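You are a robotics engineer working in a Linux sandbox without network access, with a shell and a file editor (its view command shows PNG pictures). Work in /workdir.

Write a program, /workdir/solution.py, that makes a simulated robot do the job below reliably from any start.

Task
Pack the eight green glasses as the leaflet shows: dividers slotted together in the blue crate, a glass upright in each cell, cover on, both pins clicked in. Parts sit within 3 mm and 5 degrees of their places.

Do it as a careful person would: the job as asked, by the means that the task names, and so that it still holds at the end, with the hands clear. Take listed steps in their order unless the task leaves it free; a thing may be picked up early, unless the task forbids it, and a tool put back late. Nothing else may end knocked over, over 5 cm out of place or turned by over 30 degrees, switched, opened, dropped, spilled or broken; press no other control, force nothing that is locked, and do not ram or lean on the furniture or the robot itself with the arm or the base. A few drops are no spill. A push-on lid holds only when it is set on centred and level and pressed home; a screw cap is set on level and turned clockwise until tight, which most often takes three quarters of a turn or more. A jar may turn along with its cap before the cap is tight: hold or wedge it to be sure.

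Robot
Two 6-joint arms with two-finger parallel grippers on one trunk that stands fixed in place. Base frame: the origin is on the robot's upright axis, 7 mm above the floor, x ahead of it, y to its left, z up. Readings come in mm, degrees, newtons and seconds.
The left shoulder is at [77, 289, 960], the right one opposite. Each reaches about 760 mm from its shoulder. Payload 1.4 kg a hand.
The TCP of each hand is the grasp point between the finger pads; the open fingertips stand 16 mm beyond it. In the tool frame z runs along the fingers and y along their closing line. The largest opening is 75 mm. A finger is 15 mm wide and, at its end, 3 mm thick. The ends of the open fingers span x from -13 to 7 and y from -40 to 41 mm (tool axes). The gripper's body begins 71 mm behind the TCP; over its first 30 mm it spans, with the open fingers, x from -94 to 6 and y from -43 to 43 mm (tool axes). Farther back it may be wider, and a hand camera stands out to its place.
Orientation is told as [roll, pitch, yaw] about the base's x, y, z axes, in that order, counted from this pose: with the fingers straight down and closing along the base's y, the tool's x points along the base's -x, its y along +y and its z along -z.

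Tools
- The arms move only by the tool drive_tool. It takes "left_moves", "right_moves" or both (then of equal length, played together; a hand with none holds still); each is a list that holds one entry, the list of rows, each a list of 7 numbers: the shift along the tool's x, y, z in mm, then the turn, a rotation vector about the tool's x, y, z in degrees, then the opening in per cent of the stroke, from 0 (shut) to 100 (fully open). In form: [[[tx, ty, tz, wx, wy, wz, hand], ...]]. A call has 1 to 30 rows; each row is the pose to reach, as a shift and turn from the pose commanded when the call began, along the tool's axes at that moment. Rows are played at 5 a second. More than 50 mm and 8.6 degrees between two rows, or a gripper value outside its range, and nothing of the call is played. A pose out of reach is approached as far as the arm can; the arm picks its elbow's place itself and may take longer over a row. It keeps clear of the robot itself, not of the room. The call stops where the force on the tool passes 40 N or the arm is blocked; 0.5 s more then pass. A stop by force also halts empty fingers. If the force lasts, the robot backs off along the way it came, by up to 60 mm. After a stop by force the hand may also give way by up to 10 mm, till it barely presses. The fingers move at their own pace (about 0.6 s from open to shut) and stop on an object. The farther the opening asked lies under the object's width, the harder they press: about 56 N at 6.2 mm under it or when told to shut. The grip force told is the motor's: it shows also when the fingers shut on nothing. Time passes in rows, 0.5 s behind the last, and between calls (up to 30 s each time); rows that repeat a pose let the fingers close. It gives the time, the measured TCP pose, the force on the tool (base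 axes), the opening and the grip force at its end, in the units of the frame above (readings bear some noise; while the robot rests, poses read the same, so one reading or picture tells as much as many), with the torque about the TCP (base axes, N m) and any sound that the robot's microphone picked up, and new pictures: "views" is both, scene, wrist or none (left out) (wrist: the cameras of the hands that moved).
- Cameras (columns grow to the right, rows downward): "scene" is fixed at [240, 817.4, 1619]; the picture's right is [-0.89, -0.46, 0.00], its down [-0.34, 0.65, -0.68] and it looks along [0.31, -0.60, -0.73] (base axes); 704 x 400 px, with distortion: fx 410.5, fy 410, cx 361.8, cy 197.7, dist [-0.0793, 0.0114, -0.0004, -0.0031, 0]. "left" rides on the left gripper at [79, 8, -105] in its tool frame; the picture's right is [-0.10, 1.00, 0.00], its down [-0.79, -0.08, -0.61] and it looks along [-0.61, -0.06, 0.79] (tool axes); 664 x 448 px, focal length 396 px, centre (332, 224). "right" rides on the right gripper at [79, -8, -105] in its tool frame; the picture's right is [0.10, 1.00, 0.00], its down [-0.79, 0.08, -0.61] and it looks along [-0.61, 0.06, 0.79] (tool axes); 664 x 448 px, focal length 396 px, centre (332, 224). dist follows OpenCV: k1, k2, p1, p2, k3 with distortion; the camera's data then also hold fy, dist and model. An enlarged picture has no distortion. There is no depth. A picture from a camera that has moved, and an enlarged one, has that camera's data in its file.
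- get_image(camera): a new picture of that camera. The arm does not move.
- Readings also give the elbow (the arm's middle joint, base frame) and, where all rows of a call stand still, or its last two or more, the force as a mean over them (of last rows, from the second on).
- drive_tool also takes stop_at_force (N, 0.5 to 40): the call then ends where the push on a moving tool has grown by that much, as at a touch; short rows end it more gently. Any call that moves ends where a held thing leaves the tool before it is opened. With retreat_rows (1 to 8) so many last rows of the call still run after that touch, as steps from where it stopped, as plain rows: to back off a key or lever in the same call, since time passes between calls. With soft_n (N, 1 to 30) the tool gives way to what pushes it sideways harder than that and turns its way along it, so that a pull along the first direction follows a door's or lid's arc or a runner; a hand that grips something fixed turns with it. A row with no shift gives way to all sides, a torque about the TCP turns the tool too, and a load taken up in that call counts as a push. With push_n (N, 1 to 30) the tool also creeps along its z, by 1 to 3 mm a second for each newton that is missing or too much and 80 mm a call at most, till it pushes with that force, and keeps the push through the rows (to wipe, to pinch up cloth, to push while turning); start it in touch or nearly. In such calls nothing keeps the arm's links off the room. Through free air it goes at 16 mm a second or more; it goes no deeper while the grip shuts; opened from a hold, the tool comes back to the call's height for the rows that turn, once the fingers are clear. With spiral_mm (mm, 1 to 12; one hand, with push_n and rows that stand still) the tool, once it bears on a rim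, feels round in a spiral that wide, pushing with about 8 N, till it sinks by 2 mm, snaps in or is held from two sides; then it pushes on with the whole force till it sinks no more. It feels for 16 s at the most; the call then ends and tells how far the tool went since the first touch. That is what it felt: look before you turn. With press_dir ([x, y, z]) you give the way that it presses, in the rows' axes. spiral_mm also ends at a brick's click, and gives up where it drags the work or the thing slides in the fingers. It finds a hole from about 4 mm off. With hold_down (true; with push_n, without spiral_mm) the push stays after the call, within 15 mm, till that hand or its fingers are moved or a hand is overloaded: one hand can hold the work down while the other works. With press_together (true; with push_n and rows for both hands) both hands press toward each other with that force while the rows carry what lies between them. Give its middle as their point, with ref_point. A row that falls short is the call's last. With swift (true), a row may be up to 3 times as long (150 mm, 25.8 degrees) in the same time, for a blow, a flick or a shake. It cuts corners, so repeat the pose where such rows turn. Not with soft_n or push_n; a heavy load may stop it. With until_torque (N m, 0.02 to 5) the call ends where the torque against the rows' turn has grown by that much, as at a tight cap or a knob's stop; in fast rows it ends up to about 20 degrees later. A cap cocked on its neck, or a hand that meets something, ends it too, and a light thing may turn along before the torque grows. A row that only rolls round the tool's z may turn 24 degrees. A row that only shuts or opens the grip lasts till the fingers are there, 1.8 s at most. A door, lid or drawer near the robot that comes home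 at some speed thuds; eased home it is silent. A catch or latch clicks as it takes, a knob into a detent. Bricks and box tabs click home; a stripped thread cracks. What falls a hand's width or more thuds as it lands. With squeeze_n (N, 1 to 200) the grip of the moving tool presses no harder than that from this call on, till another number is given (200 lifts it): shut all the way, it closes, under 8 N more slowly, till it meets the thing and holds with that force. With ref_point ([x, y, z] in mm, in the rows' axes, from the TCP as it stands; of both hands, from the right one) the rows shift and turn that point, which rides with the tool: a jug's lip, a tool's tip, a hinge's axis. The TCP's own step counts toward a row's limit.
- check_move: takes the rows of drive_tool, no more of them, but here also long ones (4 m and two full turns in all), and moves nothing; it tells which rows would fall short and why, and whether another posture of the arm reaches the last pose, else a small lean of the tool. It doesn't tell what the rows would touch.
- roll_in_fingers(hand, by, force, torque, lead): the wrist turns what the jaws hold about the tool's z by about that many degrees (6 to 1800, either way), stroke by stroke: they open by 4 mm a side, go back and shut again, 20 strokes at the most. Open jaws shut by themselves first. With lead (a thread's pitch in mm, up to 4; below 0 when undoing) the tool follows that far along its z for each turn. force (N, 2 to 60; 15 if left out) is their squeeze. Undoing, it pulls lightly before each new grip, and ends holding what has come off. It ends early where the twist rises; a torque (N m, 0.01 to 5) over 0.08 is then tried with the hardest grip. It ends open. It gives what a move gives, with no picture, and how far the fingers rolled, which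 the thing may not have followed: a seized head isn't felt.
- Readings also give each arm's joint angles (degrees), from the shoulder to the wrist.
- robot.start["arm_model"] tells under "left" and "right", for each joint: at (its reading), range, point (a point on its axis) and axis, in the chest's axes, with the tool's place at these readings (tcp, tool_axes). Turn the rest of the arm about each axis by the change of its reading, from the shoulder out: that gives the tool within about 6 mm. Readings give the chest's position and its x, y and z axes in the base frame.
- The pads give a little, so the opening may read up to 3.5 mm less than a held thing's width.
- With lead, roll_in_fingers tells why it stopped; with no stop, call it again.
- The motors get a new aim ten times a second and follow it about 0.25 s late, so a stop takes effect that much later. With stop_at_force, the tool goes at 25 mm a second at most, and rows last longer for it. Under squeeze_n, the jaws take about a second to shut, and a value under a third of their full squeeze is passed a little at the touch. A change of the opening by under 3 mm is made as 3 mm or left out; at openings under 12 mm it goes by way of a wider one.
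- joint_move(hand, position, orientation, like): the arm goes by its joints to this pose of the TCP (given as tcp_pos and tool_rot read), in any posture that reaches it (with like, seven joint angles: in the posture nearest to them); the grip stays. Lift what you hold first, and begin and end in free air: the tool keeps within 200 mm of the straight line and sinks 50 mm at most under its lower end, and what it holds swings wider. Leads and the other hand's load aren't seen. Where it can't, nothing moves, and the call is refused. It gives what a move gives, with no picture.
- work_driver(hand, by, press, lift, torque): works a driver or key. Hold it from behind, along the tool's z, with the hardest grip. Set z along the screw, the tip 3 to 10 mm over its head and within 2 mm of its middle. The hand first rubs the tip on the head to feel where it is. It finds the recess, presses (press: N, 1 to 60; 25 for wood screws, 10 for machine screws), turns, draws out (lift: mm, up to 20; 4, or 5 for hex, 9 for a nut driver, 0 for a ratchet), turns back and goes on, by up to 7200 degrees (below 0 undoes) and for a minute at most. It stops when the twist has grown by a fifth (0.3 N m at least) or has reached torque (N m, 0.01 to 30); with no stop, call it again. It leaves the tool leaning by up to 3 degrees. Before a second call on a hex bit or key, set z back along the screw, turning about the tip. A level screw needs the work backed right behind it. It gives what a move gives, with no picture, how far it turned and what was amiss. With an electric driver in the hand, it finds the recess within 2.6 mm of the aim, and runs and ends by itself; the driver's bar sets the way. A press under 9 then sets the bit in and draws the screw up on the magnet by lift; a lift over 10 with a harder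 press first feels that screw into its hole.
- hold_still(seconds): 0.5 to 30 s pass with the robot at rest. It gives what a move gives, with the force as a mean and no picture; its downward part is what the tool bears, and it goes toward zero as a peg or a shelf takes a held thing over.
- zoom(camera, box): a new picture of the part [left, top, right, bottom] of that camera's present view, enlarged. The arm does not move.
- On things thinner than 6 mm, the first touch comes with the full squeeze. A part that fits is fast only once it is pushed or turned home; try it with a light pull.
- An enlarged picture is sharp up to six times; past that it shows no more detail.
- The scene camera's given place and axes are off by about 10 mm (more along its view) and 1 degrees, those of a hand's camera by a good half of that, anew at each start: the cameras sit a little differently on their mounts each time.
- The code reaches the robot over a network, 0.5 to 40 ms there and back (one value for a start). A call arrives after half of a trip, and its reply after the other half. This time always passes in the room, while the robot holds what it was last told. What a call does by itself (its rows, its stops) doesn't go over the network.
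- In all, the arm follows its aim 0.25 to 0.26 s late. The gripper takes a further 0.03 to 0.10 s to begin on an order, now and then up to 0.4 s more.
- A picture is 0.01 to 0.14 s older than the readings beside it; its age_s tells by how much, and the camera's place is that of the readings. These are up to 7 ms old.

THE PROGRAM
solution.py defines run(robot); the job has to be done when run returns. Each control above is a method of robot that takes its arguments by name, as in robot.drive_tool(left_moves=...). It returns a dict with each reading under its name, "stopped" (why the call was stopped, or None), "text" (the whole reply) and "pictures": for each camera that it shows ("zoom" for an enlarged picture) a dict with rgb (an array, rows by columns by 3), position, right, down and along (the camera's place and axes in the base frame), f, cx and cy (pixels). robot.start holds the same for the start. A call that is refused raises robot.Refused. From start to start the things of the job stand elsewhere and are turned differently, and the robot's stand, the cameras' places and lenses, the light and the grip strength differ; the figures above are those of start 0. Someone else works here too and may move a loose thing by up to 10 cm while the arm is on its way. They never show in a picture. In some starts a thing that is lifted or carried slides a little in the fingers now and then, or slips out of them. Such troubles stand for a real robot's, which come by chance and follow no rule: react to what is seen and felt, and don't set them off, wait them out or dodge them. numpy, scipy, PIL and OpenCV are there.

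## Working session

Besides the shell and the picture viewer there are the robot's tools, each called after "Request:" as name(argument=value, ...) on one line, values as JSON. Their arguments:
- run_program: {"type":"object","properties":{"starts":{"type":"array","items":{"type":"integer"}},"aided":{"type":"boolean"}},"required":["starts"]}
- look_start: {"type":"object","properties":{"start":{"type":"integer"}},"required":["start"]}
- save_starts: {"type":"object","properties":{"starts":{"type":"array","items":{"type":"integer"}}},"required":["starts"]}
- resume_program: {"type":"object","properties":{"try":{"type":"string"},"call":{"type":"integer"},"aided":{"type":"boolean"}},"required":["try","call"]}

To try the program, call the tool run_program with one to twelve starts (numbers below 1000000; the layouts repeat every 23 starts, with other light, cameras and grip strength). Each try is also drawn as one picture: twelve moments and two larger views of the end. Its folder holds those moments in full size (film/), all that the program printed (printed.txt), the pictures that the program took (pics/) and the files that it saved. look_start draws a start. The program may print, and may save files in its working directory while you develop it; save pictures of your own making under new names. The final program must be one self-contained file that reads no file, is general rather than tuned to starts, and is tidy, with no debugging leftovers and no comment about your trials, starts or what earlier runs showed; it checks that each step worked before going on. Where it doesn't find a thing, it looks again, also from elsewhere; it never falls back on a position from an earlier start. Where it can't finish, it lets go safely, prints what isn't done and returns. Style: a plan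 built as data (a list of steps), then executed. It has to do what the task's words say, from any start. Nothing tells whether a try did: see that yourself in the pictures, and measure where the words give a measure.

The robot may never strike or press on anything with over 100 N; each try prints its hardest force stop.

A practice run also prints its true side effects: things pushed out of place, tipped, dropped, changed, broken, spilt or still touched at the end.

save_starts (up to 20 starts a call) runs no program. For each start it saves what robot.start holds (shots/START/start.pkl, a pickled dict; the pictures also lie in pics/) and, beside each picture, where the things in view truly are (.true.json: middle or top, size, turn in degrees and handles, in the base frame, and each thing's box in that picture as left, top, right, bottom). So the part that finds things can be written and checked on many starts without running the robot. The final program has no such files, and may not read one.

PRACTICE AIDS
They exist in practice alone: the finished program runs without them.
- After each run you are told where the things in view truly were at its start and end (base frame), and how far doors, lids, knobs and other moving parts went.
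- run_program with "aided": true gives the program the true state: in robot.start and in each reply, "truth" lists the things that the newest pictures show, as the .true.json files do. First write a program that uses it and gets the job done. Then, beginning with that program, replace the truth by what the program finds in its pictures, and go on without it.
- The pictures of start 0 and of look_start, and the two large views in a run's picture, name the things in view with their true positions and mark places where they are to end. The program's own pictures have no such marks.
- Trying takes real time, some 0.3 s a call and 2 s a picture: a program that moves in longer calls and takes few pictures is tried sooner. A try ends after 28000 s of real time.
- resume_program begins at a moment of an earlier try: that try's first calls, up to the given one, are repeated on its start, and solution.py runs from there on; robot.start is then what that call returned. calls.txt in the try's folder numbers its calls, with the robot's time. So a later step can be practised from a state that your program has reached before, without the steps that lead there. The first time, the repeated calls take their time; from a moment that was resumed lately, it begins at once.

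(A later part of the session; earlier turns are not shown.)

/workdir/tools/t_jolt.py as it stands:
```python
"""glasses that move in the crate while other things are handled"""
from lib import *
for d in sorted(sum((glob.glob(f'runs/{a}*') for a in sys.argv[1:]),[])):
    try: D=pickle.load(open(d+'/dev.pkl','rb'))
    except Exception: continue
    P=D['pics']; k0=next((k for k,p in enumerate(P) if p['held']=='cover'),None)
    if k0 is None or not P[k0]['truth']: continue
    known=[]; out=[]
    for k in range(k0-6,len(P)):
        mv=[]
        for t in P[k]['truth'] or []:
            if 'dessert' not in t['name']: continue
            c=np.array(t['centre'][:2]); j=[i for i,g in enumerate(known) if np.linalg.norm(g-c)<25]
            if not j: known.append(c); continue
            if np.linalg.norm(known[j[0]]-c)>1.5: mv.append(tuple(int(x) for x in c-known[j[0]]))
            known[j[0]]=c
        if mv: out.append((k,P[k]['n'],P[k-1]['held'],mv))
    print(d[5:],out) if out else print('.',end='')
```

Request:
run_program(starts=[135,136,137,138,139,140,141,142,143,144,145,146], aided=true)

```text
start 135: the program ran to its end; ended at 1070 s after 803 calls; force stops 0; side effects: none; picture: runs/071_start135/film.png
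truly, at the start (base frame, mm): blue glass crate middle [528.0, 39.0, 762.0], turned 166.0 degrees; long divider middle [511.0, 403.0, 767.0], turned 5.0 degrees; short divider middle [583.0, 450.0, 767.0], turned 5.0 degrees; short divider middle [433.0, 438.0, 767.0], turned 5.0 degrees; short divider middle [505.0, 486.0, 767.0], turned 5.0 degrees; green dessert glass middle [657.0, -174.0, 780.0], turned -33.0 degrees; green dessert glass middle [654.0, -271.0, 780.0], turned -83.0 degrees; green dessert glass middle [664.0, -350.0, 780.0], turned -83.0 degrees; green dessert glass middle [574.0, -201.0, 780.0], turned -142.0 degrees; green dessert glass middle [575.0, -280.0, 780.0], turned -83.0 degrees; green dessert glass middle [570.0, -385.0, 780.0], turned -99.0 degrees; green dessert glass middle [445.0, -187.0, 780.0], turned -123.0 degrees; green dessert glass middle [495.0, -290.0, 780.0], turned -83.0 degrees; clear crate cover middle [483.0, 269.0, 779.0], turned -170.0 degrees; red locking pin middle [433.0, -273.0, 757.0], turned -102.0 degrees; red locking pin middle [465.0, -374.0, 769.0], turned -83.0 degrees
truly, at the end (base frame, mm): blue glass crate middle [508.0, 7.0, 762.0], turned 108.0 degrees; long divider middle [508.0, 7.0, 763.0], turned -72.0 degrees; short divider middle [528.0, -54.0, 763.0], turned 18.0 degrees; short divider middle [488.0, 67.0, 763.0], turned 18.0 degrees; short divider middle [508.0, 7.0, 763.0], turned 18.0 degrees; green dessert glass middle [548.0, -14.0, 776.0], turned -17.0 degrees; green dessert glass middle [507.0, 107.0, 776.0], turned -25.0 degrees; green dessert glass middle [527.0, 47.0, 776.0], turned -30.0 degrees; green dessert glass middle [451.0, 89.0, 776.0], turned -102.0 degrees;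 green dessert glass middle [568.0, -75.0, 776.0], turned -29.0 degrees; green dessert glass middle [470.0, 27.0, 776.0], turned -37.0 degrees; green dessert glass middle [508.0, -94.0, 776.0], turned -162.0 degrees; green dessert glass middle [491.0, -33.0, 776.0], turned -25.0 degrees; clear crate cover middle [508.0, 7.0, 807.0], turned 108.0 degrees; red locking pin middle [460.0, 151.0, 784.0], turned 89.0 degrees; red locking pin middle [555.0, -138.0, 784.0], turned -171.0 degrees

start 136: the program ran to its end; ended at 1014 s after 748 calls; force stops 0; side effects: none; picture: runs/071_start136/film.png
truly, at the start (base frame, mm): blue glass crate middle [425.0, 104.0, 772.0], turned -124.0 degrees; long divider middle [420.0, 491.0, 777.0], turned 0.0 degrees; short divider middle [495.0, 534.0, 777.0], turned 0.0 degrees; short divider middle [345.0, 533.0, 777.0], turned 0.0 degrees; short divider middle [420.0, 575.0, 777.0], turned 0.0 degrees; green dessert glass middle [518.0, -131.0, 790.0], turned 1.0 degrees; green dessert glass middle [530.0, -220.0, 790.0], turned -92.0 degrees; green dessert glass middle [528.0, -300.0, 790.0], turned -92.0 degrees; green dessert glass middle [452.0, -138.0, 790.0], turned -92.0 degrees; green dessert glass middle [450.0, -218.0, 790.0], turned -92.0 degrees; green dessert glass middle [448.0, -298.0, 790.0], turned -92.0 degrees; green dessert glass middle [338.0, -142.0, 790.0], turned -151.0 degrees; green dessert glass middle [349.0, -228.0, 790.0], turned 90.0 degrees; clear crate cover middle [439.0, 376.0, 789.0], turned 1.0 degrees; red locking pin middle [388.0, -296.0, 779.0], turned -92.0 degrees; red locking pin middle [310.0, -310.0, 766.0], turned -125.0 degrees
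truly, at the end (base frame, mm): blue glass crate middle [425.0, 104.0, 772.0], turned -124.0 degrees; long divider middle [425.0, 104.0, 773.0], turned -124.0 degrees; short divider middle [461.0, 157.0, 773.0], turned -34.0 degrees; short divider middle [425.0, 104.0, 773.0], turned -34.0 degrees; short divider middle [389.0, 51.0, 773.0], turned -34.0 degrees; green dessert glass middle [469.0, 113.0, 786.0], turned -12.0 degrees; green dessert glass middle [432.0, 60.0, 786.0], turned -98.0 degrees; green dessert glass middle [418.0, 145.0, 786.0], turned -74.0 degrees; green dessert glass middle [503.0, 167.0, 786.0], turned -118.0 degrees; green dessert glass middle [381.0, 93.0, 786.0], turned -90.0 degrees; green dessert glass middle [397.0, 9.0, 786.0], turned -80.0 degrees; green dessert glass middle [454.0, 201.0, 786.0], turned -83.0 degrees; green dessert glass middle [347.0, 41.0, 786.0], turned 87.0 degrees; clear crate cover middle [425.0, 103.0, 817.0], turned -124.0 degrees; red locking pin middle [339.0, -22.0, 794.0], turned -28.0 degrees; red locking pin middle [511.0, 230.0, 794.0], turned 116.0 degrees

start 137: the program ran to its end; ended at 1093 s after 819 calls; force stops 0; side effects: none; picture: runs/071_start137/film.png
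truly, at the start (base frame, mm): blue glass crate middle [503.0, 66.0, 760.0], turned 85.0 degrees; long divider middle [461.0, 441.0, 765.0], turned 8.0 degrees; short divider middle [529.0, 493.0, 765.0], turned 8.0 degrees; short divider middle [381.0, 471.0, 765.0], turned 8.0 degrees; short divider middle [449.0, 524.0, 765.0], turned 8.0 degrees; green dessert glass middle [638.0, -170.0, 778.0], turned -159.0 degrees; green dessert glass middle [643.0, -240.0, 778.0], turned -83.0 degrees; green dessert glass middle [710.0, -336.0, 775.0], turned -119.0 degrees; green dessert glass middle [554.0, -170.0, 778.0], turned -83.0 degrees; green dessert glass middle [563.0, -250.0, 778.0], turned -83.0 degrees; green dessert glass middle [573.0, -338.0, 778.0], turned -159.0 degrees; green dessert glass middle [441.0, -178.0, 778.0], turned -173.0 degrees; green dessert glass middle [495.0, -235.0, 778.0], turned 179.0 degrees; clear crate cover middle [476.0, 346.0, 777.0], turned 8.0 degrees; red locking pin middle [361.0, -306.0, 746.0], turned -1.0 degrees; red locking pin middle [421.0, -231.0, 754.0], turned -167.0 degrees
truly, at the end (base frame, mm): blue glass crate middle [503.0, 67.0, 760.0], turned 85.0 degrees; long divider middle [503.0, 66.0, 761.0], turned -95.0 degrees; short divider middle [497.0, 3.0, 761.0], turned -5.0 degrees; short divider middle [503.0, 66.0, 761.0], turned -5.0 degrees; short divider middle [508.0, 130.0, 761.0], turned -5.0 degrees; green dessert glass middle [536.0, 95.0, 774.0], turned -144.0 degrees; green dessert glass middle [475.0, 100.0, 774.0], turned -40.0 degrees; green dessert glass middle [480.0, 164.0, 774.0], turned -115.0 degrees; green dessert glass middle [525.0, -31.0, 774.0], turned -63.0 degrees;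 green dessert glass middle [470.0, 37.0, 774.0], turned -59.0 degrees; green dessert glass middle [529.0, 31.0, 774.0], turned -121.0 degrees; green dessert glass middle [541.0, 159.0, 774.0], turned -169.0 degrees; green dessert glass middle [465.0, -27.0, 774.0], turned -149.0 degrees; clear crate cover middle [503.0, 66.0, 805.0], turned -95.0 degrees; red locking pin middle [515.0, 218.0, 782.0], turned 32.0 degrees; red locking pin middle [490.0, -85.0, 782.0], turned -77.0 degrees

start 138: the program ran to its end; ended at 1142 s after 855 calls; force stops 1, the hardest at 40 N; side effects: none; picture: runs/071_start138/film.png
truly, at the start (base frame, mm): blue glass crate middle [490.0, 68.0, 767.0], turned -131.0 degrees; long divider middle [476.0, 429.0, 772.0], turned 8.0 degrees; short divider middle [544.0, 481.0, 772.0], turned 8.0 degrees; short divider middle [396.0, 460.0, 772.0], turned 8.0 degrees; short divider middle [464.0, 512.0, 772.0], turned 8.0 degrees; green dessert glass middle [651.0, -152.0, 786.0], turned 30.0 degrees; green dessert glass middle [649.0, -260.0, 786.0], turned -79.0 degrees; green dessert glass middle [643.0, -326.0, 786.0], turned 13.0 degrees; green dessert glass middle [571.0, -164.0, 786.0], turned -126.0 degrees; green dessert glass middle [571.0, -296.0, 786.0], turned -165.0 degrees; green dessert glass middle [441.0, -192.0, 786.0], turned 98.0 degrees; green dessert glass middle [431.0, -327.0, 786.0], turned 120.0 degrees; green dessert glass middle [492.0, -291.0, 786.0], turned -79.0 degrees; clear crate cover middle [489.0, 334.0, 785.0], turned 8.0 degrees; red locking pin middle [497.0, -341.0, 762.0], turned 116.0 degrees; red locking pin middle [568.0, -346.0, 762.0], turned 95.0 degrees
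truly, at the end (base frame, mm): blue glass crate middle [408.0, 40.0, 767.0], turned 102.0 degrees; long divider middle [408.0, 40.0, 768.0], turned -78.0 degrees; short divider middle [422.0, -23.0, 768.0], turned 12.0 degrees; short divider middle [408.0, 40.0, 768.0], turned 12.0 degrees; short divider middle [394.0, 103.0, 768.0], turned 12.0 degrees; green dessert glass middle [431.0, 79.0, 782.0], turned 62.0 degrees; green dessert glass middle [418.0, 142.0, 782.0], turned -31.0 degrees; green dessert glass middle [358.0, 128.0, 782.0], turned 79.0 degrees; green dessert glass middle [444.0, 15.0, 782.0], turned -93.0 degrees; green dessert glass middle [372.0, 64.0, 782.0], turned -119.0 degrees; green dessert glass middle [457.0, -47.0, 782.0], turned 133.0 degrees; green dessert glass middle [398.0, -60.0, 782.0], turned 82.0 degrees; green dessert glass middle [386.0, 3.0, 782.0], turned -31.0 degrees; clear crate cover middle [407.0, 39.0, 813.0], turned -78.0 degrees; red locking pin middle [376.0, 189.0, 790.0], turned 93.0 degrees; red locking pin middle [440.0, -109.0, 790.0], turned -87.0 degrees

start 139: the program ran to its end; ended at 1078 s after 774 calls; force stops 0; side effects: none; picture: runs/071_start139/film.png
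truly, at the start (base frame, mm): blue glass crate middle [477.0, -85.0, 759.0], turned 0.0 degrees; long divider middle [543.0, 263.0, 764.0], turned -7.0 degrees; short divider middle [622.0, 296.0, 764.0], turned -7.0 degrees; short divider middle [473.0, 313.0, 764.0], turned -7.0 degrees; short divider middle [553.0, 346.0, 764.0], turned -7.0 degrees; green dessert glass middle [560.0, -362.0, 777.0], turned -97.0 degrees; green dessert glass middle [584.0, -269.0, 769.0], turned 145.0 degrees; green dessert glass middle [536.0, -539.0, 777.0], turned 131.0 degrees; green dessert glass middle [461.0, -257.0, 769.0], turned 115.0 degrees; green dessert glass middle [482.0, -379.0, 777.0], turned -119.0 degrees; green dessert glass middle [451.0, -517.0, 777.0], turned -2.0 degrees; green dessert glass middle [401.0, -343.0, 777.0], turned -97.0 degrees; green dessert glass middle [392.0, -423.0, 777.0], turned -97.0 degrees; clear crate cover middle [517.0, 118.0, 777.0], turned 5.0 degrees; red locking pin middle [316.0, -344.0, 747.0], turned 169.0 degrees; red locking pin middle [276.0, -366.0, 746.0], turned 137.0 degrees
truly, at the end (base frame, mm): blue glass crate middle [418.0, -142.0, 759.0], turned 48.0 degrees; long divider middle [418.0, -142.0, 760.0], turned 48.0 degrees; short divider middle [460.0, -95.0, 760.0], turned -42.0 degrees; green dessert glass middle [461.0, -139.0, 773.0], turned -89.0 degrees; green dessert glass middle [502.0, -91.0, 773.0], turned 143.0 degrees; green dessert glass middle [458.0, -51.0, 773.0], turned 157.0 degrees; green dessert glass middle [375.0, -234.0, 773.0], turned 31.0 degrees; green dessert glass middle [332.0, -194.0, 773.0], turned -110.0 degrees; green dessert glass middle [416.0, -98.0, 773.0],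 turned 24.0 degrees; green dessert glass middle [419.0, -186.0, 773.0], turned -93.0 degrees; green dessert glass middle [374.0, -146.0, 773.0], turned 15.0 degrees; clear crate cover middle [418.0, -142.0, 805.0], turned 48.0 degrees; red locking pin middle [519.0, -28.0, 782.0], turned 68.0 degrees; red locking pin middle [316.0, -256.0, 782.0], turned 69.0 degrees; glass board middle [457.0, -430.0, 749.0], turned -97.0 degrees

start 140: the program ran to its end; ended at 955 s after 701 calls; force stops 0; side effects: none; picture: runs/071_start140/film.png
truly, at the start (base frame, mm): blue glass crate middle [444.0, 17.0, 762.0], turned 1.0 degrees; long divider middle [444.0, 423.0, 767.0], turned 7.0 degrees; short divider middle [514.0, 473.0, 767.0], turned 7.0 degrees; short divider middle [365.0, 456.0, 767.0], turned 7.0 degrees; short divider middle [435.0, 507.0, 767.0], turned 7.0 degrees; green dessert glass middle [516.0, -111.0, 773.0], turned -133.0 degrees; green dessert glass middle [584.0, -268.0, 781.0], turned -84.0 degrees; green dessert glass middle [629.0, -361.0, 781.0], turned 2.0 degrees; green dessert glass middle [501.0, -216.0, 781.0], turned -134.0 degrees; green dessert glass middle [517.0, -316.0, 781.0], turned 140.0 degrees; green dessert glass middle [343.0, -309.0, 778.0], turned -1.0 degrees; green dessert glass middle [386.0, -186.0, 781.0], turned 122.0 degrees; green dessert glass middle [425.0, -285.0, 781.0], turned -84.0 degrees; clear crate cover middle [455.0, 328.0, 780.0], turned 7.0 degrees; red locking pin middle [521.0, -380.0, 757.0], turned 12.0 degrees; red locking pin middle [441.0, -391.0, 757.0], turned -132.0 degrees
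truly, at the end (base frame, mm): blue glass crate middle [376.0, 38.0, 762.0], turned -90.0 degrees; long divider middle [376.0, 38.0, 763.0], turned -90.0 degrees; short divider middle [376.0, 103.0, 763.0], turned 0.0 degrees; short divider middle [375.0, -26.0, 763.0], turned 0.0 degrees; short divider middle [375.0, 38.0, 763.0], turned -1.0 degrees; green dessert glass middle [406.0, 70.0, 777.0], turned -114.0 degrees; green dessert glass middle [346.0, 134.0, 777.0], turned -47.0 degrees; green dessert glass middle [406.0, 135.0, 777.0], turned 48.0 degrees; green dessert glass middle [345.0, 70.0, 777.0], turned -102.0 degrees; green dessert glass middle [405.0, 6.0, 777.0], turned -177.0 degrees; green dessert glass middle [345.0, -58.0, 777.0], turned -34.0 degrees; green dessert glass middle [346.0, 6.0, 777.0], turned 140.0 degrees; green dessert glass middle [406.0, -58.0, 777.0], turned -119.0 degrees; clear crate cover middle [375.0, 39.0, 808.0], turned -90.0 degrees; red locking pin middle [375.0, -114.0, 785.0], turned -81.0 degrees; red locking pin middle [376.0, 191.0, 785.0], turned 100.0 degrees

start 141: the program ran to its end; ended at 953 s after 724 calls; force stops 0; side effects: none; picture: runs/071_start141/film.png
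truly, at the start (base frame, mm): blue glass crate middle [387.0, 21.0, 771.0], turned 82.0 degrees; long divider middle [383.0, 391.0, 776.0], turned 7.0 degrees; short divider middle [453.0, 442.0, 776.0], turned 7.0 degrees; short divider middle [304.0, 425.0, 776.0], turned 7.0 degrees; short divider middle [374.0, 475.0, 776.0], turned 7.0 degrees; green dessert glass middle [551.0, -202.0, 789.0], turned -85.0 degrees; green dessert glass middle [576.0, -270.0, 789.0], turned 175.0 degrees; green dessert glass middle [619.0, -353.0, 786.0], turned -62.0 degrees; green dessert glass middle [471.0, -209.0, 789.0], turned -85.0 degrees; green dessert glass middle [477.0, -288.0, 789.0], turned -85.0 degrees; green dessert glass middle [484.0, -368.0, 789.0], turned -85.0 degrees; green dessert glass middle [391.0, -215.0, 789.0], turned -85.0 degrees; green dessert glass middle [358.0, -302.0, 789.0], turned -29.0 degrees; clear crate cover middle [394.0, 296.0, 789.0], turned 7.0 degrees; red locking pin middle [550.0, -349.0, 766.0], turned 12.0 degrees; red locking pin middle [348.0, -406.0, 766.0], turned -136.0 degrees
truly, at the end (base frame, mm): blue glass crate middle [386.0, 22.0, 771.0], turned 81.0 degrees; long divider middle [386.0, 22.0, 772.0], turned -98.0 degrees; short divider middle [386.0, 22.0, 772.0], turned -9.0 degrees; short divider middle [395.0, 85.0, 772.0], turned -8.0 degrees; short divider middle [376.0, -41.0, 772.0], turned -9.0 degrees; green dessert glass middle [371.0, 121.0, 785.0], turned -70.0 degrees; green dessert glass middle [421.0, 49.0, 785.0], turned -154.0 degrees; green dessert glass middle [430.0, 112.0, 785.0], turned -26.0 degrees; green dessert glass middle [353.0, -5.0, 785.0], turned -67.0 degrees; green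 dessert glass middle [410.0, -15.0, 785.0], turned -70.0 degrees; green dessert glass middle [401.0, -78.0, 785.0], turned -41.0 degrees; green dessert glass middle [361.0, 57.0, 785.0], turned -62.0 degrees; green dessert glass middle [341.0, -69.0, 785.0], turned 1.0 degrees; clear crate cover middle [386.0, 22.0, 817.0], turned -98.0 degrees; red locking pin middle [409.0, 172.0, 793.0], turned 54.0 degrees; red locking pin middle [363.0, -129.0, 793.0], turned -114.0 degrees

start 142: the program ran to its end; ended at 967 s after 715 calls; force stops 0; side effects: none; picture: runs/071_start142/film.png
truly, at the start (base frame, mm): blue glass crate middle [397.0, 205.0, 761.0], turned 55.0 degrees; long divider middle [308.0, 545.0, 766.0], turned 14.0 degrees; short divider middle [370.0, 605.0, 766.0], turned 14.0 degrees; short divider middle [225.0, 568.0, 766.0], turned 14.0 degrees; short divider middle [287.0, 627.0, 766.0], turned 14.0 degrees; green dessert glass middle [562.0, -17.0, 779.0], turned -76.0 degrees; green dessert glass middle [582.0, -95.0, 779.0], turned -76.0 degrees; green dessert glass middle [632.0, -188.0, 779.0], turned 104.0 degrees; green dessert glass middle [482.0, 15.0, 776.0], turned -3.0 degrees; green dessert glass middle [504.0, -115.0, 779.0], turned -76.0 degrees; green dessert glass middle [524.0, -192.0, 779.0], turned -76.0 degrees; green dessert glass middle [327.0, -90.0, 776.0], turned -179.0 degrees; green dessert glass middle [385.0, -152.0, 779.0], turned -79.0 degrees; clear crate cover middle [332.0, 452.0, 779.0], turned 14.0 degrees; red locking pin middle [466.0, -207.0, 768.0], turned -76.0 degrees; red locking pin middle [405.0, -69.0, 756.0], turned 91.0 degrees
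truly, at the end (base frame, mm): blue glass crate middle [397.0, 205.0, 761.0], turned 55.0 degrees; long divider middle [397.0, 205.0, 762.0], turned 55.0 degrees; short divider middle [397.0, 205.0, 762.0], turned -35.0 degrees; short divider middle [360.0, 153.0, 762.0], turned -35.0 degrees; green dessert glass middle [476.0, 267.0, 775.0], turned -36.0 degrees; green dessert glass middle [354.0, 197.0, 775.0], turned -6.0 degrees; green dessert glass middle [403.0, 161.0, 775.0], turned -174.0 degrees; green dessert glass middle [391.0, 248.0, 775.0], turned 8.0 degrees; green dessert glass middle [368.0, 109.0, 775.0], turned -95.0 degrees; green dessert glass middle [318.0, 144.0, 775.0], turned 18.0 degrees; green dessert glass middle [427.0, 301.0, 775.0], turned -17.0 degrees; green dessert glass middle [440.0, 215.0, 775.0], turned -18.0 degrees; clear crate cover middle [397.0, 205.0, 807.0], turned 55.0 degrees; red locking pin middle [310.0, 80.0, 784.0], turned -34.0 degrees; red locking pin middle [484.0, 331.0, 783.0], turned 86.0 degrees; divider board middle [316.0, 516.0, 748.0], turned -76.0 degrees

start 143: the program ran to its end; ended at 4663 s after 3668 calls; force stops 0; side effects: none; picture: runs/071_start143/film.png
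truly, at the start (base frame, mm): blue glass crate middle [432.0, -42.0, 756.0], turned -179.0 degrees; long divider middle [445.0, 365.0, 761.0], turned -4.0 degrees; short divider middle [523.0, 402.0, 761.0], turned -4.0 degrees; short divider middle [373.0, 411.0, 761.0], turned -4.0 degrees; short divider middle [450.0, 448.0, 761.0], turned -4.0 degrees; green dessert glass middle [511.0, -257.0, 774.0], turned -92.0 degrees; green dessert glass middle [523.0, -323.0, 774.0], turned -93.0 degrees; green dessert glass middle [530.0, -423.0, 774.0], turned -69.0 degrees; green dessert glass middle [521.0, -182.0, 766.0], turned -33.0 degrees; green dessert glass middle [380.0, -335.0, 774.0], turned -144.0 degrees; green dessert glass middle [426.0, -414.0, 774.0], turned -92.0 degrees; green dessert glass middle [329.0, -223.0, 774.0], turned 68.0 degrees; green dessert glass middle [264.0, -332.0, 771.0], turned 174.0 degrees; clear crate cover middle [439.0, 269.0, 774.0], turned -4.0 degrees; red locking pin middle [366.0, -412.0, 763.0], turned -92.0 degrees; red locking pin middle [306.0, -410.0, 763.0], turned -92.0 degrees
truly, at the end (base frame, mm): blue glass crate middle [432.0, -42.0, 756.0], turned -179.0 degrees; long divider middle [432.0, -41.0, 757.0], turned 1.0 degrees; short divider middle [496.0, -40.0, 757.0], turned -89.0 degrees; short divider middle [432.0, -42.0, 757.0], turned -89.0 degrees; green dessert glass middle [400.0, -74.0, 770.0], turned -44.0 degrees; green dessert glass middle [462.0, -11.0, 770.0], turned -44.0 degrees; green dessert glass middle [528.0, -8.0, 770.0], turned -10.0 degrees; green dessert glass middle [464.0, -72.0, 770.0], turned 7.0 degrees; green dessert glass middle [336.0, -74.0, 770.0], turned -82.0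 degrees; green dessert glass middle [398.0, -13.0, 770.0], turned -28.0 degrees; green dessert glass middle [335.0, -13.0, 770.0], turned -176.0 degrees; green dessert glass middle [528.0, -70.0, 770.0], turned 89.0 degrees; clear crate cover middle [431.0, -41.0, 802.0], turned 1.0 degrees; red locking pin middle [461.0, 111.0, 743.0], turned 88.0 degrees; red locking pin middle [313.0, 116.0, 743.0], turned -85.0 degrees; divider board middle [443.0, 335.0, 743.0], turned -94.0 degrees

start 144: the program ran to its end; ended at 1027 s after 754 calls; force stops 0; side effects: none; picture: runs/071_start144/film.png
truly, at the start (base frame, mm): blue glass crate middle [488.0, 59.0, 766.0], turned 176.0 degrees; long divider middle [562.0, 354.0, 771.0], turned -9.0 degrees; short divider middle [643.0, 384.0, 771.0], turned -9.0 degrees; short divider middle [494.0, 407.0, 771.0], turned -9.0 degrees; short divider middle [575.0, 437.0, 771.0], turned -9.0 degrees; green dessert glass middle [513.0, -258.0, 784.0], turned -103.0 degrees; green dessert glass middle [495.0, -336.0, 784.0], turned -103.0 degrees; green dessert glass middle [529.0, -424.0, 782.0], turned -90.0 degrees; green dessert glass middle [459.0, -181.0, 780.0], turned 174.0 degrees; green dessert glass middle [417.0, -319.0, 784.0], turned -103.0 degrees; green dessert glass middle [407.0, -409.0, 784.0], turned -80.0 degrees; green dessert glass middle [374.0, -203.0, 784.0], turned -100.0 degrees; green dessert glass middle [271.0, -225.0, 782.0], turned -52.0 degrees; clear crate cover middle [547.0, 259.0, 784.0], turned -9.0 degrees; red locking pin middle [277.0, -336.0, 761.0], turned -107.0 degrees; red locking pin middle [343.0, -284.0, 761.0], turned -40.0 degrees
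truly, at the end (base frame, mm): blue glass crate middle [363.0, 12.0, 766.0], turned 84.0 degrees; long divider middle [363.0, 12.0, 767.0], turned -96.0 degrees; short divider middle [369.0, 76.0, 767.0], turned -6.0 degrees; short divider middle [363.0, 12.0, 767.0], turned -6.0 degrees; short divider middle [356.0, -52.0, 767.0], turned -6.0 degrees; green dessert glass middle [388.0, -24.0, 780.0], turned -77.0 degrees; green dessert glass middle [336.0, 47.0, 780.0], turned -51.0 degrees; green dessert glass middle [403.0, 105.0, 780.0], turned -43.0 degrees; green dessert glass middle [344.0, 111.0, 780.0], turned 140.0 degrees; green dessert glass middle [395.0, 41.0, 780.0], turned -65.0 degrees; green dessert glass middle [383.0, -88.0, 780.0], turned -112.0 degrees; green dessert glass middle [330.0, -17.0, 780.0], turned -86.0 degrees; green dessert glass middle [322.0, -80.0, 780.0], turned -12.0 degrees; clear crate cover middle [363.0, 12.0, 812.0], turned -96.0 degrees; red locking pin middle [347.0, -140.0, 789.0], turned 163.0 degrees; red locking pin middle [379.0, 163.0, 788.0], turned 91.0 degrees

start 145: the program ran to its end; ended at 1043 s after 783 calls; force stops 0; side effects: none; picture: runs/071_start145/film.png
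truly, at the start (base frame, mm): blue glass crate middle [469.0, 109.0, 758.0], turned 6.0 degrees; long divider middle [420.0, 432.0, 763.0], turned 5.0 degrees; short divider middle [491.0, 481.0, 763.0], turned 5.0 degrees; short divider middle [342.0, 467.0, 763.0], turned 5.0 degrees; short divider middle [413.0, 516.0, 763.0], turned 5.0 degrees; green dessert glass middle [569.0, -84.0, 768.0], turned 140.0 degrees; green dessert glass middle [595.0, -243.0, 776.0], turned -78.0 degrees; green dessert glass middle [650.0, -317.0, 776.0], turned 155.0 degrees; green dessert glass middle [451.0, -81.0, 768.0], turned 82.0 degrees; green dessert glass middle [524.0, -229.0, 776.0], turned 13.0 degrees; green dessert glass middle [508.0, -336.0, 776.0], turned 175.0 degrees; green dessert glass middle [422.0, -197.0, 776.0], turned -78.0 degrees; green dessert glass middle [439.0, -276.0, 776.0], turned -78.0 degrees; clear crate cover middle [429.0, 336.0, 775.0], turned 5.0 degrees; red locking pin middle [363.0, -235.0, 752.0], turned 115.0 degrees; red locking pin middle [444.0, -325.0, 752.0], turned 17.0 degrees
truly, at the end (base frame, mm): blue glass crate middle [357.0, 73.0, 758.0], turned -97.0 degrees; long divider middle [358.0, 73.0, 759.0], turned -97.0 degrees; short divider middle [357.0, 73.0, 759.0], turned -7.0 degrees; short divider middle [365.0, 136.0, 759.0], turned -7.0 degrees; short divider middle [350.0, 9.0, 759.0], turned -7.0 degrees; green dessert glass middle [391.0, 100.0, 772.0], turned 149.0 degrees; green dessert glass middle [332.0, 108.0, 772.0], turned -58.0 degrees; green dessert glass middle [399.0, 165.0, 772.0], turned -171.0 degrees; green dessert glass middle [325.0, 45.0, 772.0], turned -169.0 degrees; green dessert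 glass middle [339.0, 172.0, 772.0], turned 47.0 degrees; green dessert glass middle [384.0, 37.0, 772.0], turned -149.0 degrees; green dessert glass middle [376.0, -26.0, 772.0], turned -141.0 degrees; green dessert glass middle [317.0, -19.0, 772.0], turned -53.0 degrees; clear crate cover middle [357.0, 73.0, 803.0], turned -97.0 degrees; red locking pin middle [375.0, 225.0, 780.0], turned 75.0 degrees; red locking pin middle [340.0, -78.0, 781.0], turned -78.0 degrees

start 146: the program ran to its end; ended at 1132 s after 800 calls; force stops 0; side effects: none; picture: runs/071_start146/film.png
truly, at the start (base frame, mm): blue glass crate middle [398.0, 163.0, 767.0], turned 7.0 degrees; long divider middle [318.0, 538.0, 772.0], turned 11.0 degrees; short divider middle [383.0, 594.0, 772.0], turned 11.0 degrees; short divider middle [236.0, 565.0, 772.0], turned 11.0 degrees; short divider middle [302.0, 621.0, 772.0], turned 11.0 degrees; green dessert glass middle [554.0, -34.0, 786.0], turned -75.0 degrees; green dessert glass middle [574.0, -111.0, 786.0], turned -75.0 degrees; green dessert glass middle [563.0, -222.0, 786.0], turned 131.0 degrees; green dessert glass middle [476.0, -54.0, 786.0], turned -75.0 degrees; green dessert glass middle [497.0, -131.0, 786.0], turned -75.0 degrees; green dessert glass middle [427.0, -146.0, 786.0], turned -39.0 degrees; green dessert glass middle [399.0, -74.0, 786.0], turned -75.0 degrees; green dessert glass middle [333.0, -150.0, 783.0], turned -106.0 degrees; clear crate cover middle [337.0, 444.0, 785.0], turned 11.0 degrees; red locking pin middle [496.0, -237.0, 762.0], turned -58.0 degrees; red locking pin middle [323.0, -80.0, 760.0], turned -140.0 degrees
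truly, at the end (base frame, mm): blue glass crate middle [357.0, 159.0, 767.0], turned -77.0 degrees; long divider middle [358.0, 159.0, 768.0], turned -77.0 degrees; short divider middle [371.0, 97.0, 768.0], turned 12.0 degrees; short divider middle [358.0, 159.0, 768.0], turned 12.0 degrees; short divider middle [343.0, 222.0, 768.0], turned 13.0 degrees; green dessert glass middle [394.0, 133.0, 782.0], turned -50.0 degrees; green dessert glass middle [322.0, 185.0, 782.0], turned 46.0 degrees; green dessert glass middle [336.0, 121.0, 782.0], turned 172.0 degrees; green dessert glass middle [380.0, 197.0, 782.0], turned -59.0 degrees; green dessert glass middle [408.0, 72.0, 782.0], turned -44.0 degrees; green dessert glass middle [349.0, 59.0, 782.0], turned -12.0 degrees; green dessert glass middle [366.0, 260.0, 782.0], turned -54.0 degrees; green dessert glass middle [307.0, 247.0, 782.0], turned 80.0 degrees; clear crate cover middle [358.0, 160.0, 813.0], turned -78.0 degrees; red locking pin middle [390.0, 11.0, 790.0], turned -76.0 degrees; red locking pin middle [324.0, 308.0, 790.0], turned 70.0 degrees
```

```bash
cd /workdir && python3 tools/s.py 071; python3 tools/fin.py 071; python3 tools/t_jolt.py 071
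```

```text
135: @ Lcr20>@ Llo15~F.~F.G~T.@ Lsh5. Lsh15~F.. Lsh40.@ Rgl10. Rgl15. Rgl20. Rgl25. Rgl25. Rgl35. Rgl35. Rgl35.@ Lco25.@ Rpi0!*!. Rpi2> Lpi38!!. push!!!*!@ [1070s p224 cpu 50] 
136:  Llo5.@ Lsh15. Lsh15. Lsh10.@ Rgl10. Rgl15. Rgl15. Rgl20. Lgl20. Rgl35. Rgl35. Lgl35. Lgl15.@ Lco5.@ Rpi30!!. push!!!*! Rpi2> Lpi33!!. push!*!@ [1014s p217 cpu 43] 
137:  Llo5 <c85p36 the hand does not get down to the long divider> Llo10~F.~F.G.@ Lsh5. Lsh5. Lsh10.@ Rgl15. Rgl20. Rgl25. Rgl30. Lgl35. Rgl35. Rgl40. Rgl50@@. Lgl20.@ Lco10..@ Rpi3> Rpi32!*!. Rpi2> Lpi32!!. push!!!*!@ [1093s p231 cpu 40] 
138: @ Lcr0>@ Llo5.@ Lsh5. Lsh5~T. Lsh10.@ Rgl5. Rgl15. Rgl10. Rgl15. Rgl20. Rgl30. Rgl30. Rgl35.@ Lco10.@ Rpi17> Rpi32!!. push!!!* Rpi38 <c681p197 the fingers missed the pin> Rpi37 <c693p200 the fingers missed the pin> Rpi37> Lpi43!!.!!.!!. push!!!*!@ [1142s p230 cpu 60] 
139: @ Rcr0>@ Llo15.@@ Rcr0>@ Lsh20. Lsh25. Lsh25~T.@ Rgl0. Rgl5. Rgl0. Rgl15. Rgl10. Rgl15. Rgl20. Rgl20.@ Rco40.@ Rpi27 <c594p185 the hand does not get down to the pin> Rpi27 <c603p187 the hand does not get down to the pin> Rpi8> Lpi32!!. push!!*! Rpi2> Rpi32!!. push!!!*!@ [1078s p229 cpu 52] 
140: @ Lcr0>@ Llo5.@ Lsh5. Lsh5. Lsh5.@ Rgl10. Rgl0. Rgl15. Rgl10. Rgl13. Rgl15. Rgl20. Rgl31.@ Lco5.@ Rpi32!!. push!!*! Rpi13> Lpi31!!. push!!!!!*!@ [955s p205 cpu 54] 
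141:  Llo5.@ Lsh5. Lsh5. Lsh10.@ Rgl10. Rgl15. Rgl20. Rgl15. Rgl10. Rgl20. Rgl20. Rgl30. Lgl5.@ Lco5.@ Rpi2> Rpi32!!. push!!!*! Rpi3> Lpi31!!. push!!!*!@ [953s p217 cpu 38] 
142:  Llo0.@ Lsh5. Lsh5. <c187p67 left hand out of reach joint 4 at its end (1 is at the shoulder); short by 10.0 > Lsh5.@ Lgl5. Rgl20. Rgl20. Lgl14. Lgl25. Rgl35. Rgl35. Lgl30.@ Lco0.@ Rpi30!!. push!!!!*! Rpi3> Lpi32!!. push!!!*!@ [967s p211 cpu 40] 
143:  Llo5.@ Lsh5. Lsh5. Lsh15.@ Rgl10. Rgl0. Rgl10. Rgl20. Rgl15. Rgl15. Rgl25. Rgl12.@ Lco10 <c524p170 the left upper arm leant on something, up to 9 N>@.@ Rpi45> Lpi2> Lpi2> Lpi2> Rpi45> Lpi3> Lpi2> Lpi2> Lpi2> Lpi2> Lpi2> Lpi2> Lpi2> Lpi11> Lpi13> Lpi13> Lpi13> Lpi13> Lpi14> Lpi13> Lpi13> Lpi13> Lpi13> Lpi14> Lpi13> Lpi13> Lpi13> Lpi13> Lpi13> Lpi13> Lpi13> Lpi13> Lpi13> Lpi13> Lpi14> Lpi13> Lpi13> Lpi14> Lpi13> Lpi13> Lpi13> Lpi14> Lpi13> Lpi13> Lpi13> Lpi13> Lpi13> Lpi13> Lpi13> Lpi13> Lpi13> Lpi13> Lpi13> Lpi14> Lpi13> Lpi13> Lpi13> Lpi13> Lpi14> Lpi13> Lpi13> Lpi13> Lpi13> Lpi13> Lpi13> Lpi13> Lpi14> Lpi2> Lpi3> Lpi3> Lpi2> Lpi2> Lpi2> Lpi2> Lpi2> Lpi2> Lpi2> Lpi2> Lpi3> Lpi2> Lpi2> Lpi3> Lpi2> Lpi2> Lpi3> Lpi2> Lpi2> Lpi3> Lpi3> Lpi2> Lpi2> Lpi2> Lpi2> Lpi2> Lpi2> Lpi2> Lpi3> Lpi2> Lpi2> Lpi2> Lpi2> Lpi3> Lpi3> Lpi2> Lpi2> Lpi3> Lpi2> Lpi2> Lpi2> Lpi2> Lpi2> Lpi2> Lpi2> Lpi2> Lpi2> Lpi2> Lpi2> Lpi2> Lpi2> Lpi2> Lpi2> Lpi3> Lpi2> Lpi2> Lpi2> Lpi2> Lpi2> Lpi2> Lpi2> Lpi3> Lpi3> Lpi2> Lpi2> Lpi3> Lpi3> Lpi2> Lpi2> Lpi2> Lpi3> Lpi2> Lpi2> Lpi2> Lpi3> Lpi3> <c3659p946 Not done: click both pins in> [4663s p946 cpu 249] 
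144: @ Lcr0>@ Llo10.@ Lsh5. Lsh15. Lsh25.@ Rgl10. Rgl0. Rgl10. Rgl20. Rgl20. Rgl4. Rgl14. Lgl33. Lgl20.@ Lco10.@ Rpi17> Lpi32!!. push!!!*! Rpi10> Rpi33!!. push!!!!*!@ [1027s p229 cpu 52] 
145: @ Lcr0>@ Llo5.@ Lsh1. Lsh5. Lsh5.@ Rgl10. Rgl0. Rgl10. Rgl20. Lgl0. Rgl5. Rgl20. Rgl25. Rgl30.@ Lco5.@ Rpi17> Lpi31!!. push!!!*! Rpi32!!. push*!@ [1043s p226 cpu 54] 
146: @ Lcr0>@ Llo5.@ Lsh5. Lsh1. Lsh5~F..@ Rgl15. Rgl15. Lgl15. Rgl15. Lgl10. Lgl25. Rgl26 <c486p152 the glass is not where it was> Rgl25. Rgl25. Lgl0.@ Lco5.@ Rpi2> Rpi32!!. push!!!*! Lpi2> Lpi32!*!.@ [1132s p229 cpu 74] 
071_start135 lo 0.0/0/0 | sh 0.9/0/0 | gl 1.8/0/0 | co 0.0/0/0 | pi 0.1/0/0 1.3/0/3
071_start136 lo 0.0/0/0 | sh 0.2/0/0 | gl 2.3/0/0 | co 1.0/0/0 | pi 0.9/0/1 0.9/0/1
071_start137 lo 1.0/0/0 | sh 1.0/0/0 | gl 1.9/0/0 | co 1.0/0/0 | pi 0.3/0/0 1.5/0/3
071_start138 lo 0.0/0/0 | sh 0.8/0/0 | gl 2.0/0/0 | co 1.4/0/0 | pi 0.3/1/0 0.3/0/1
071_start139 lo 0.0/0/0 | sh 1.0/0/0 | gl 2.5/0/0 | co 0.0/0/0 | pi 1.2/1/0 0.7/0/2
071_start140 lo 0.0/0/0 | sh 1.0/0/0 | gl 1.0/0/0 | co 1.4/0/0 | pi 1.1/1/0 0.6/0/3
071_start141 lo 0.0/0/0 | sh 1.0/0/0 | gl 1.6/0/0 | co 0.0/0/0 | pi 1.0/0/0 1.0/0/0
071_start142 lo 0.0/0/0 | sh 0.9/0/0 | gl 1.5/0/0 | co 0.0/0/0 | pi 0.4/1/1 1.2/0/1
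071_start143 lo 1.0/0/0 | sh 1.0/0/0 | gl 2.4/0/0 | co 1.4/0/0 | pi(0!) 
071_start144 lo 0.0/0/0 | sh 0.8/0/0 | gl 1.8/0/0 | co 0.0/0/0 | pi 0.6/0/0 0.4/1/0
071_start145 lo 1.0/0/0 | sh 0.9/0/0 | gl 1.7/0/0 | co 0.0/0/0 | pi 0.9/0/0 1.6/1/1
071_start146 lo 1.0/0/0 | sh 1.0/0/0 | gl 2.1/0/0 | co 1.4/0/0 | pi 1.4/0/1 1.4/0/1
...........071_start146 [(228, 796, 'pin', [(-2, 1), (-2, 0)])]
```

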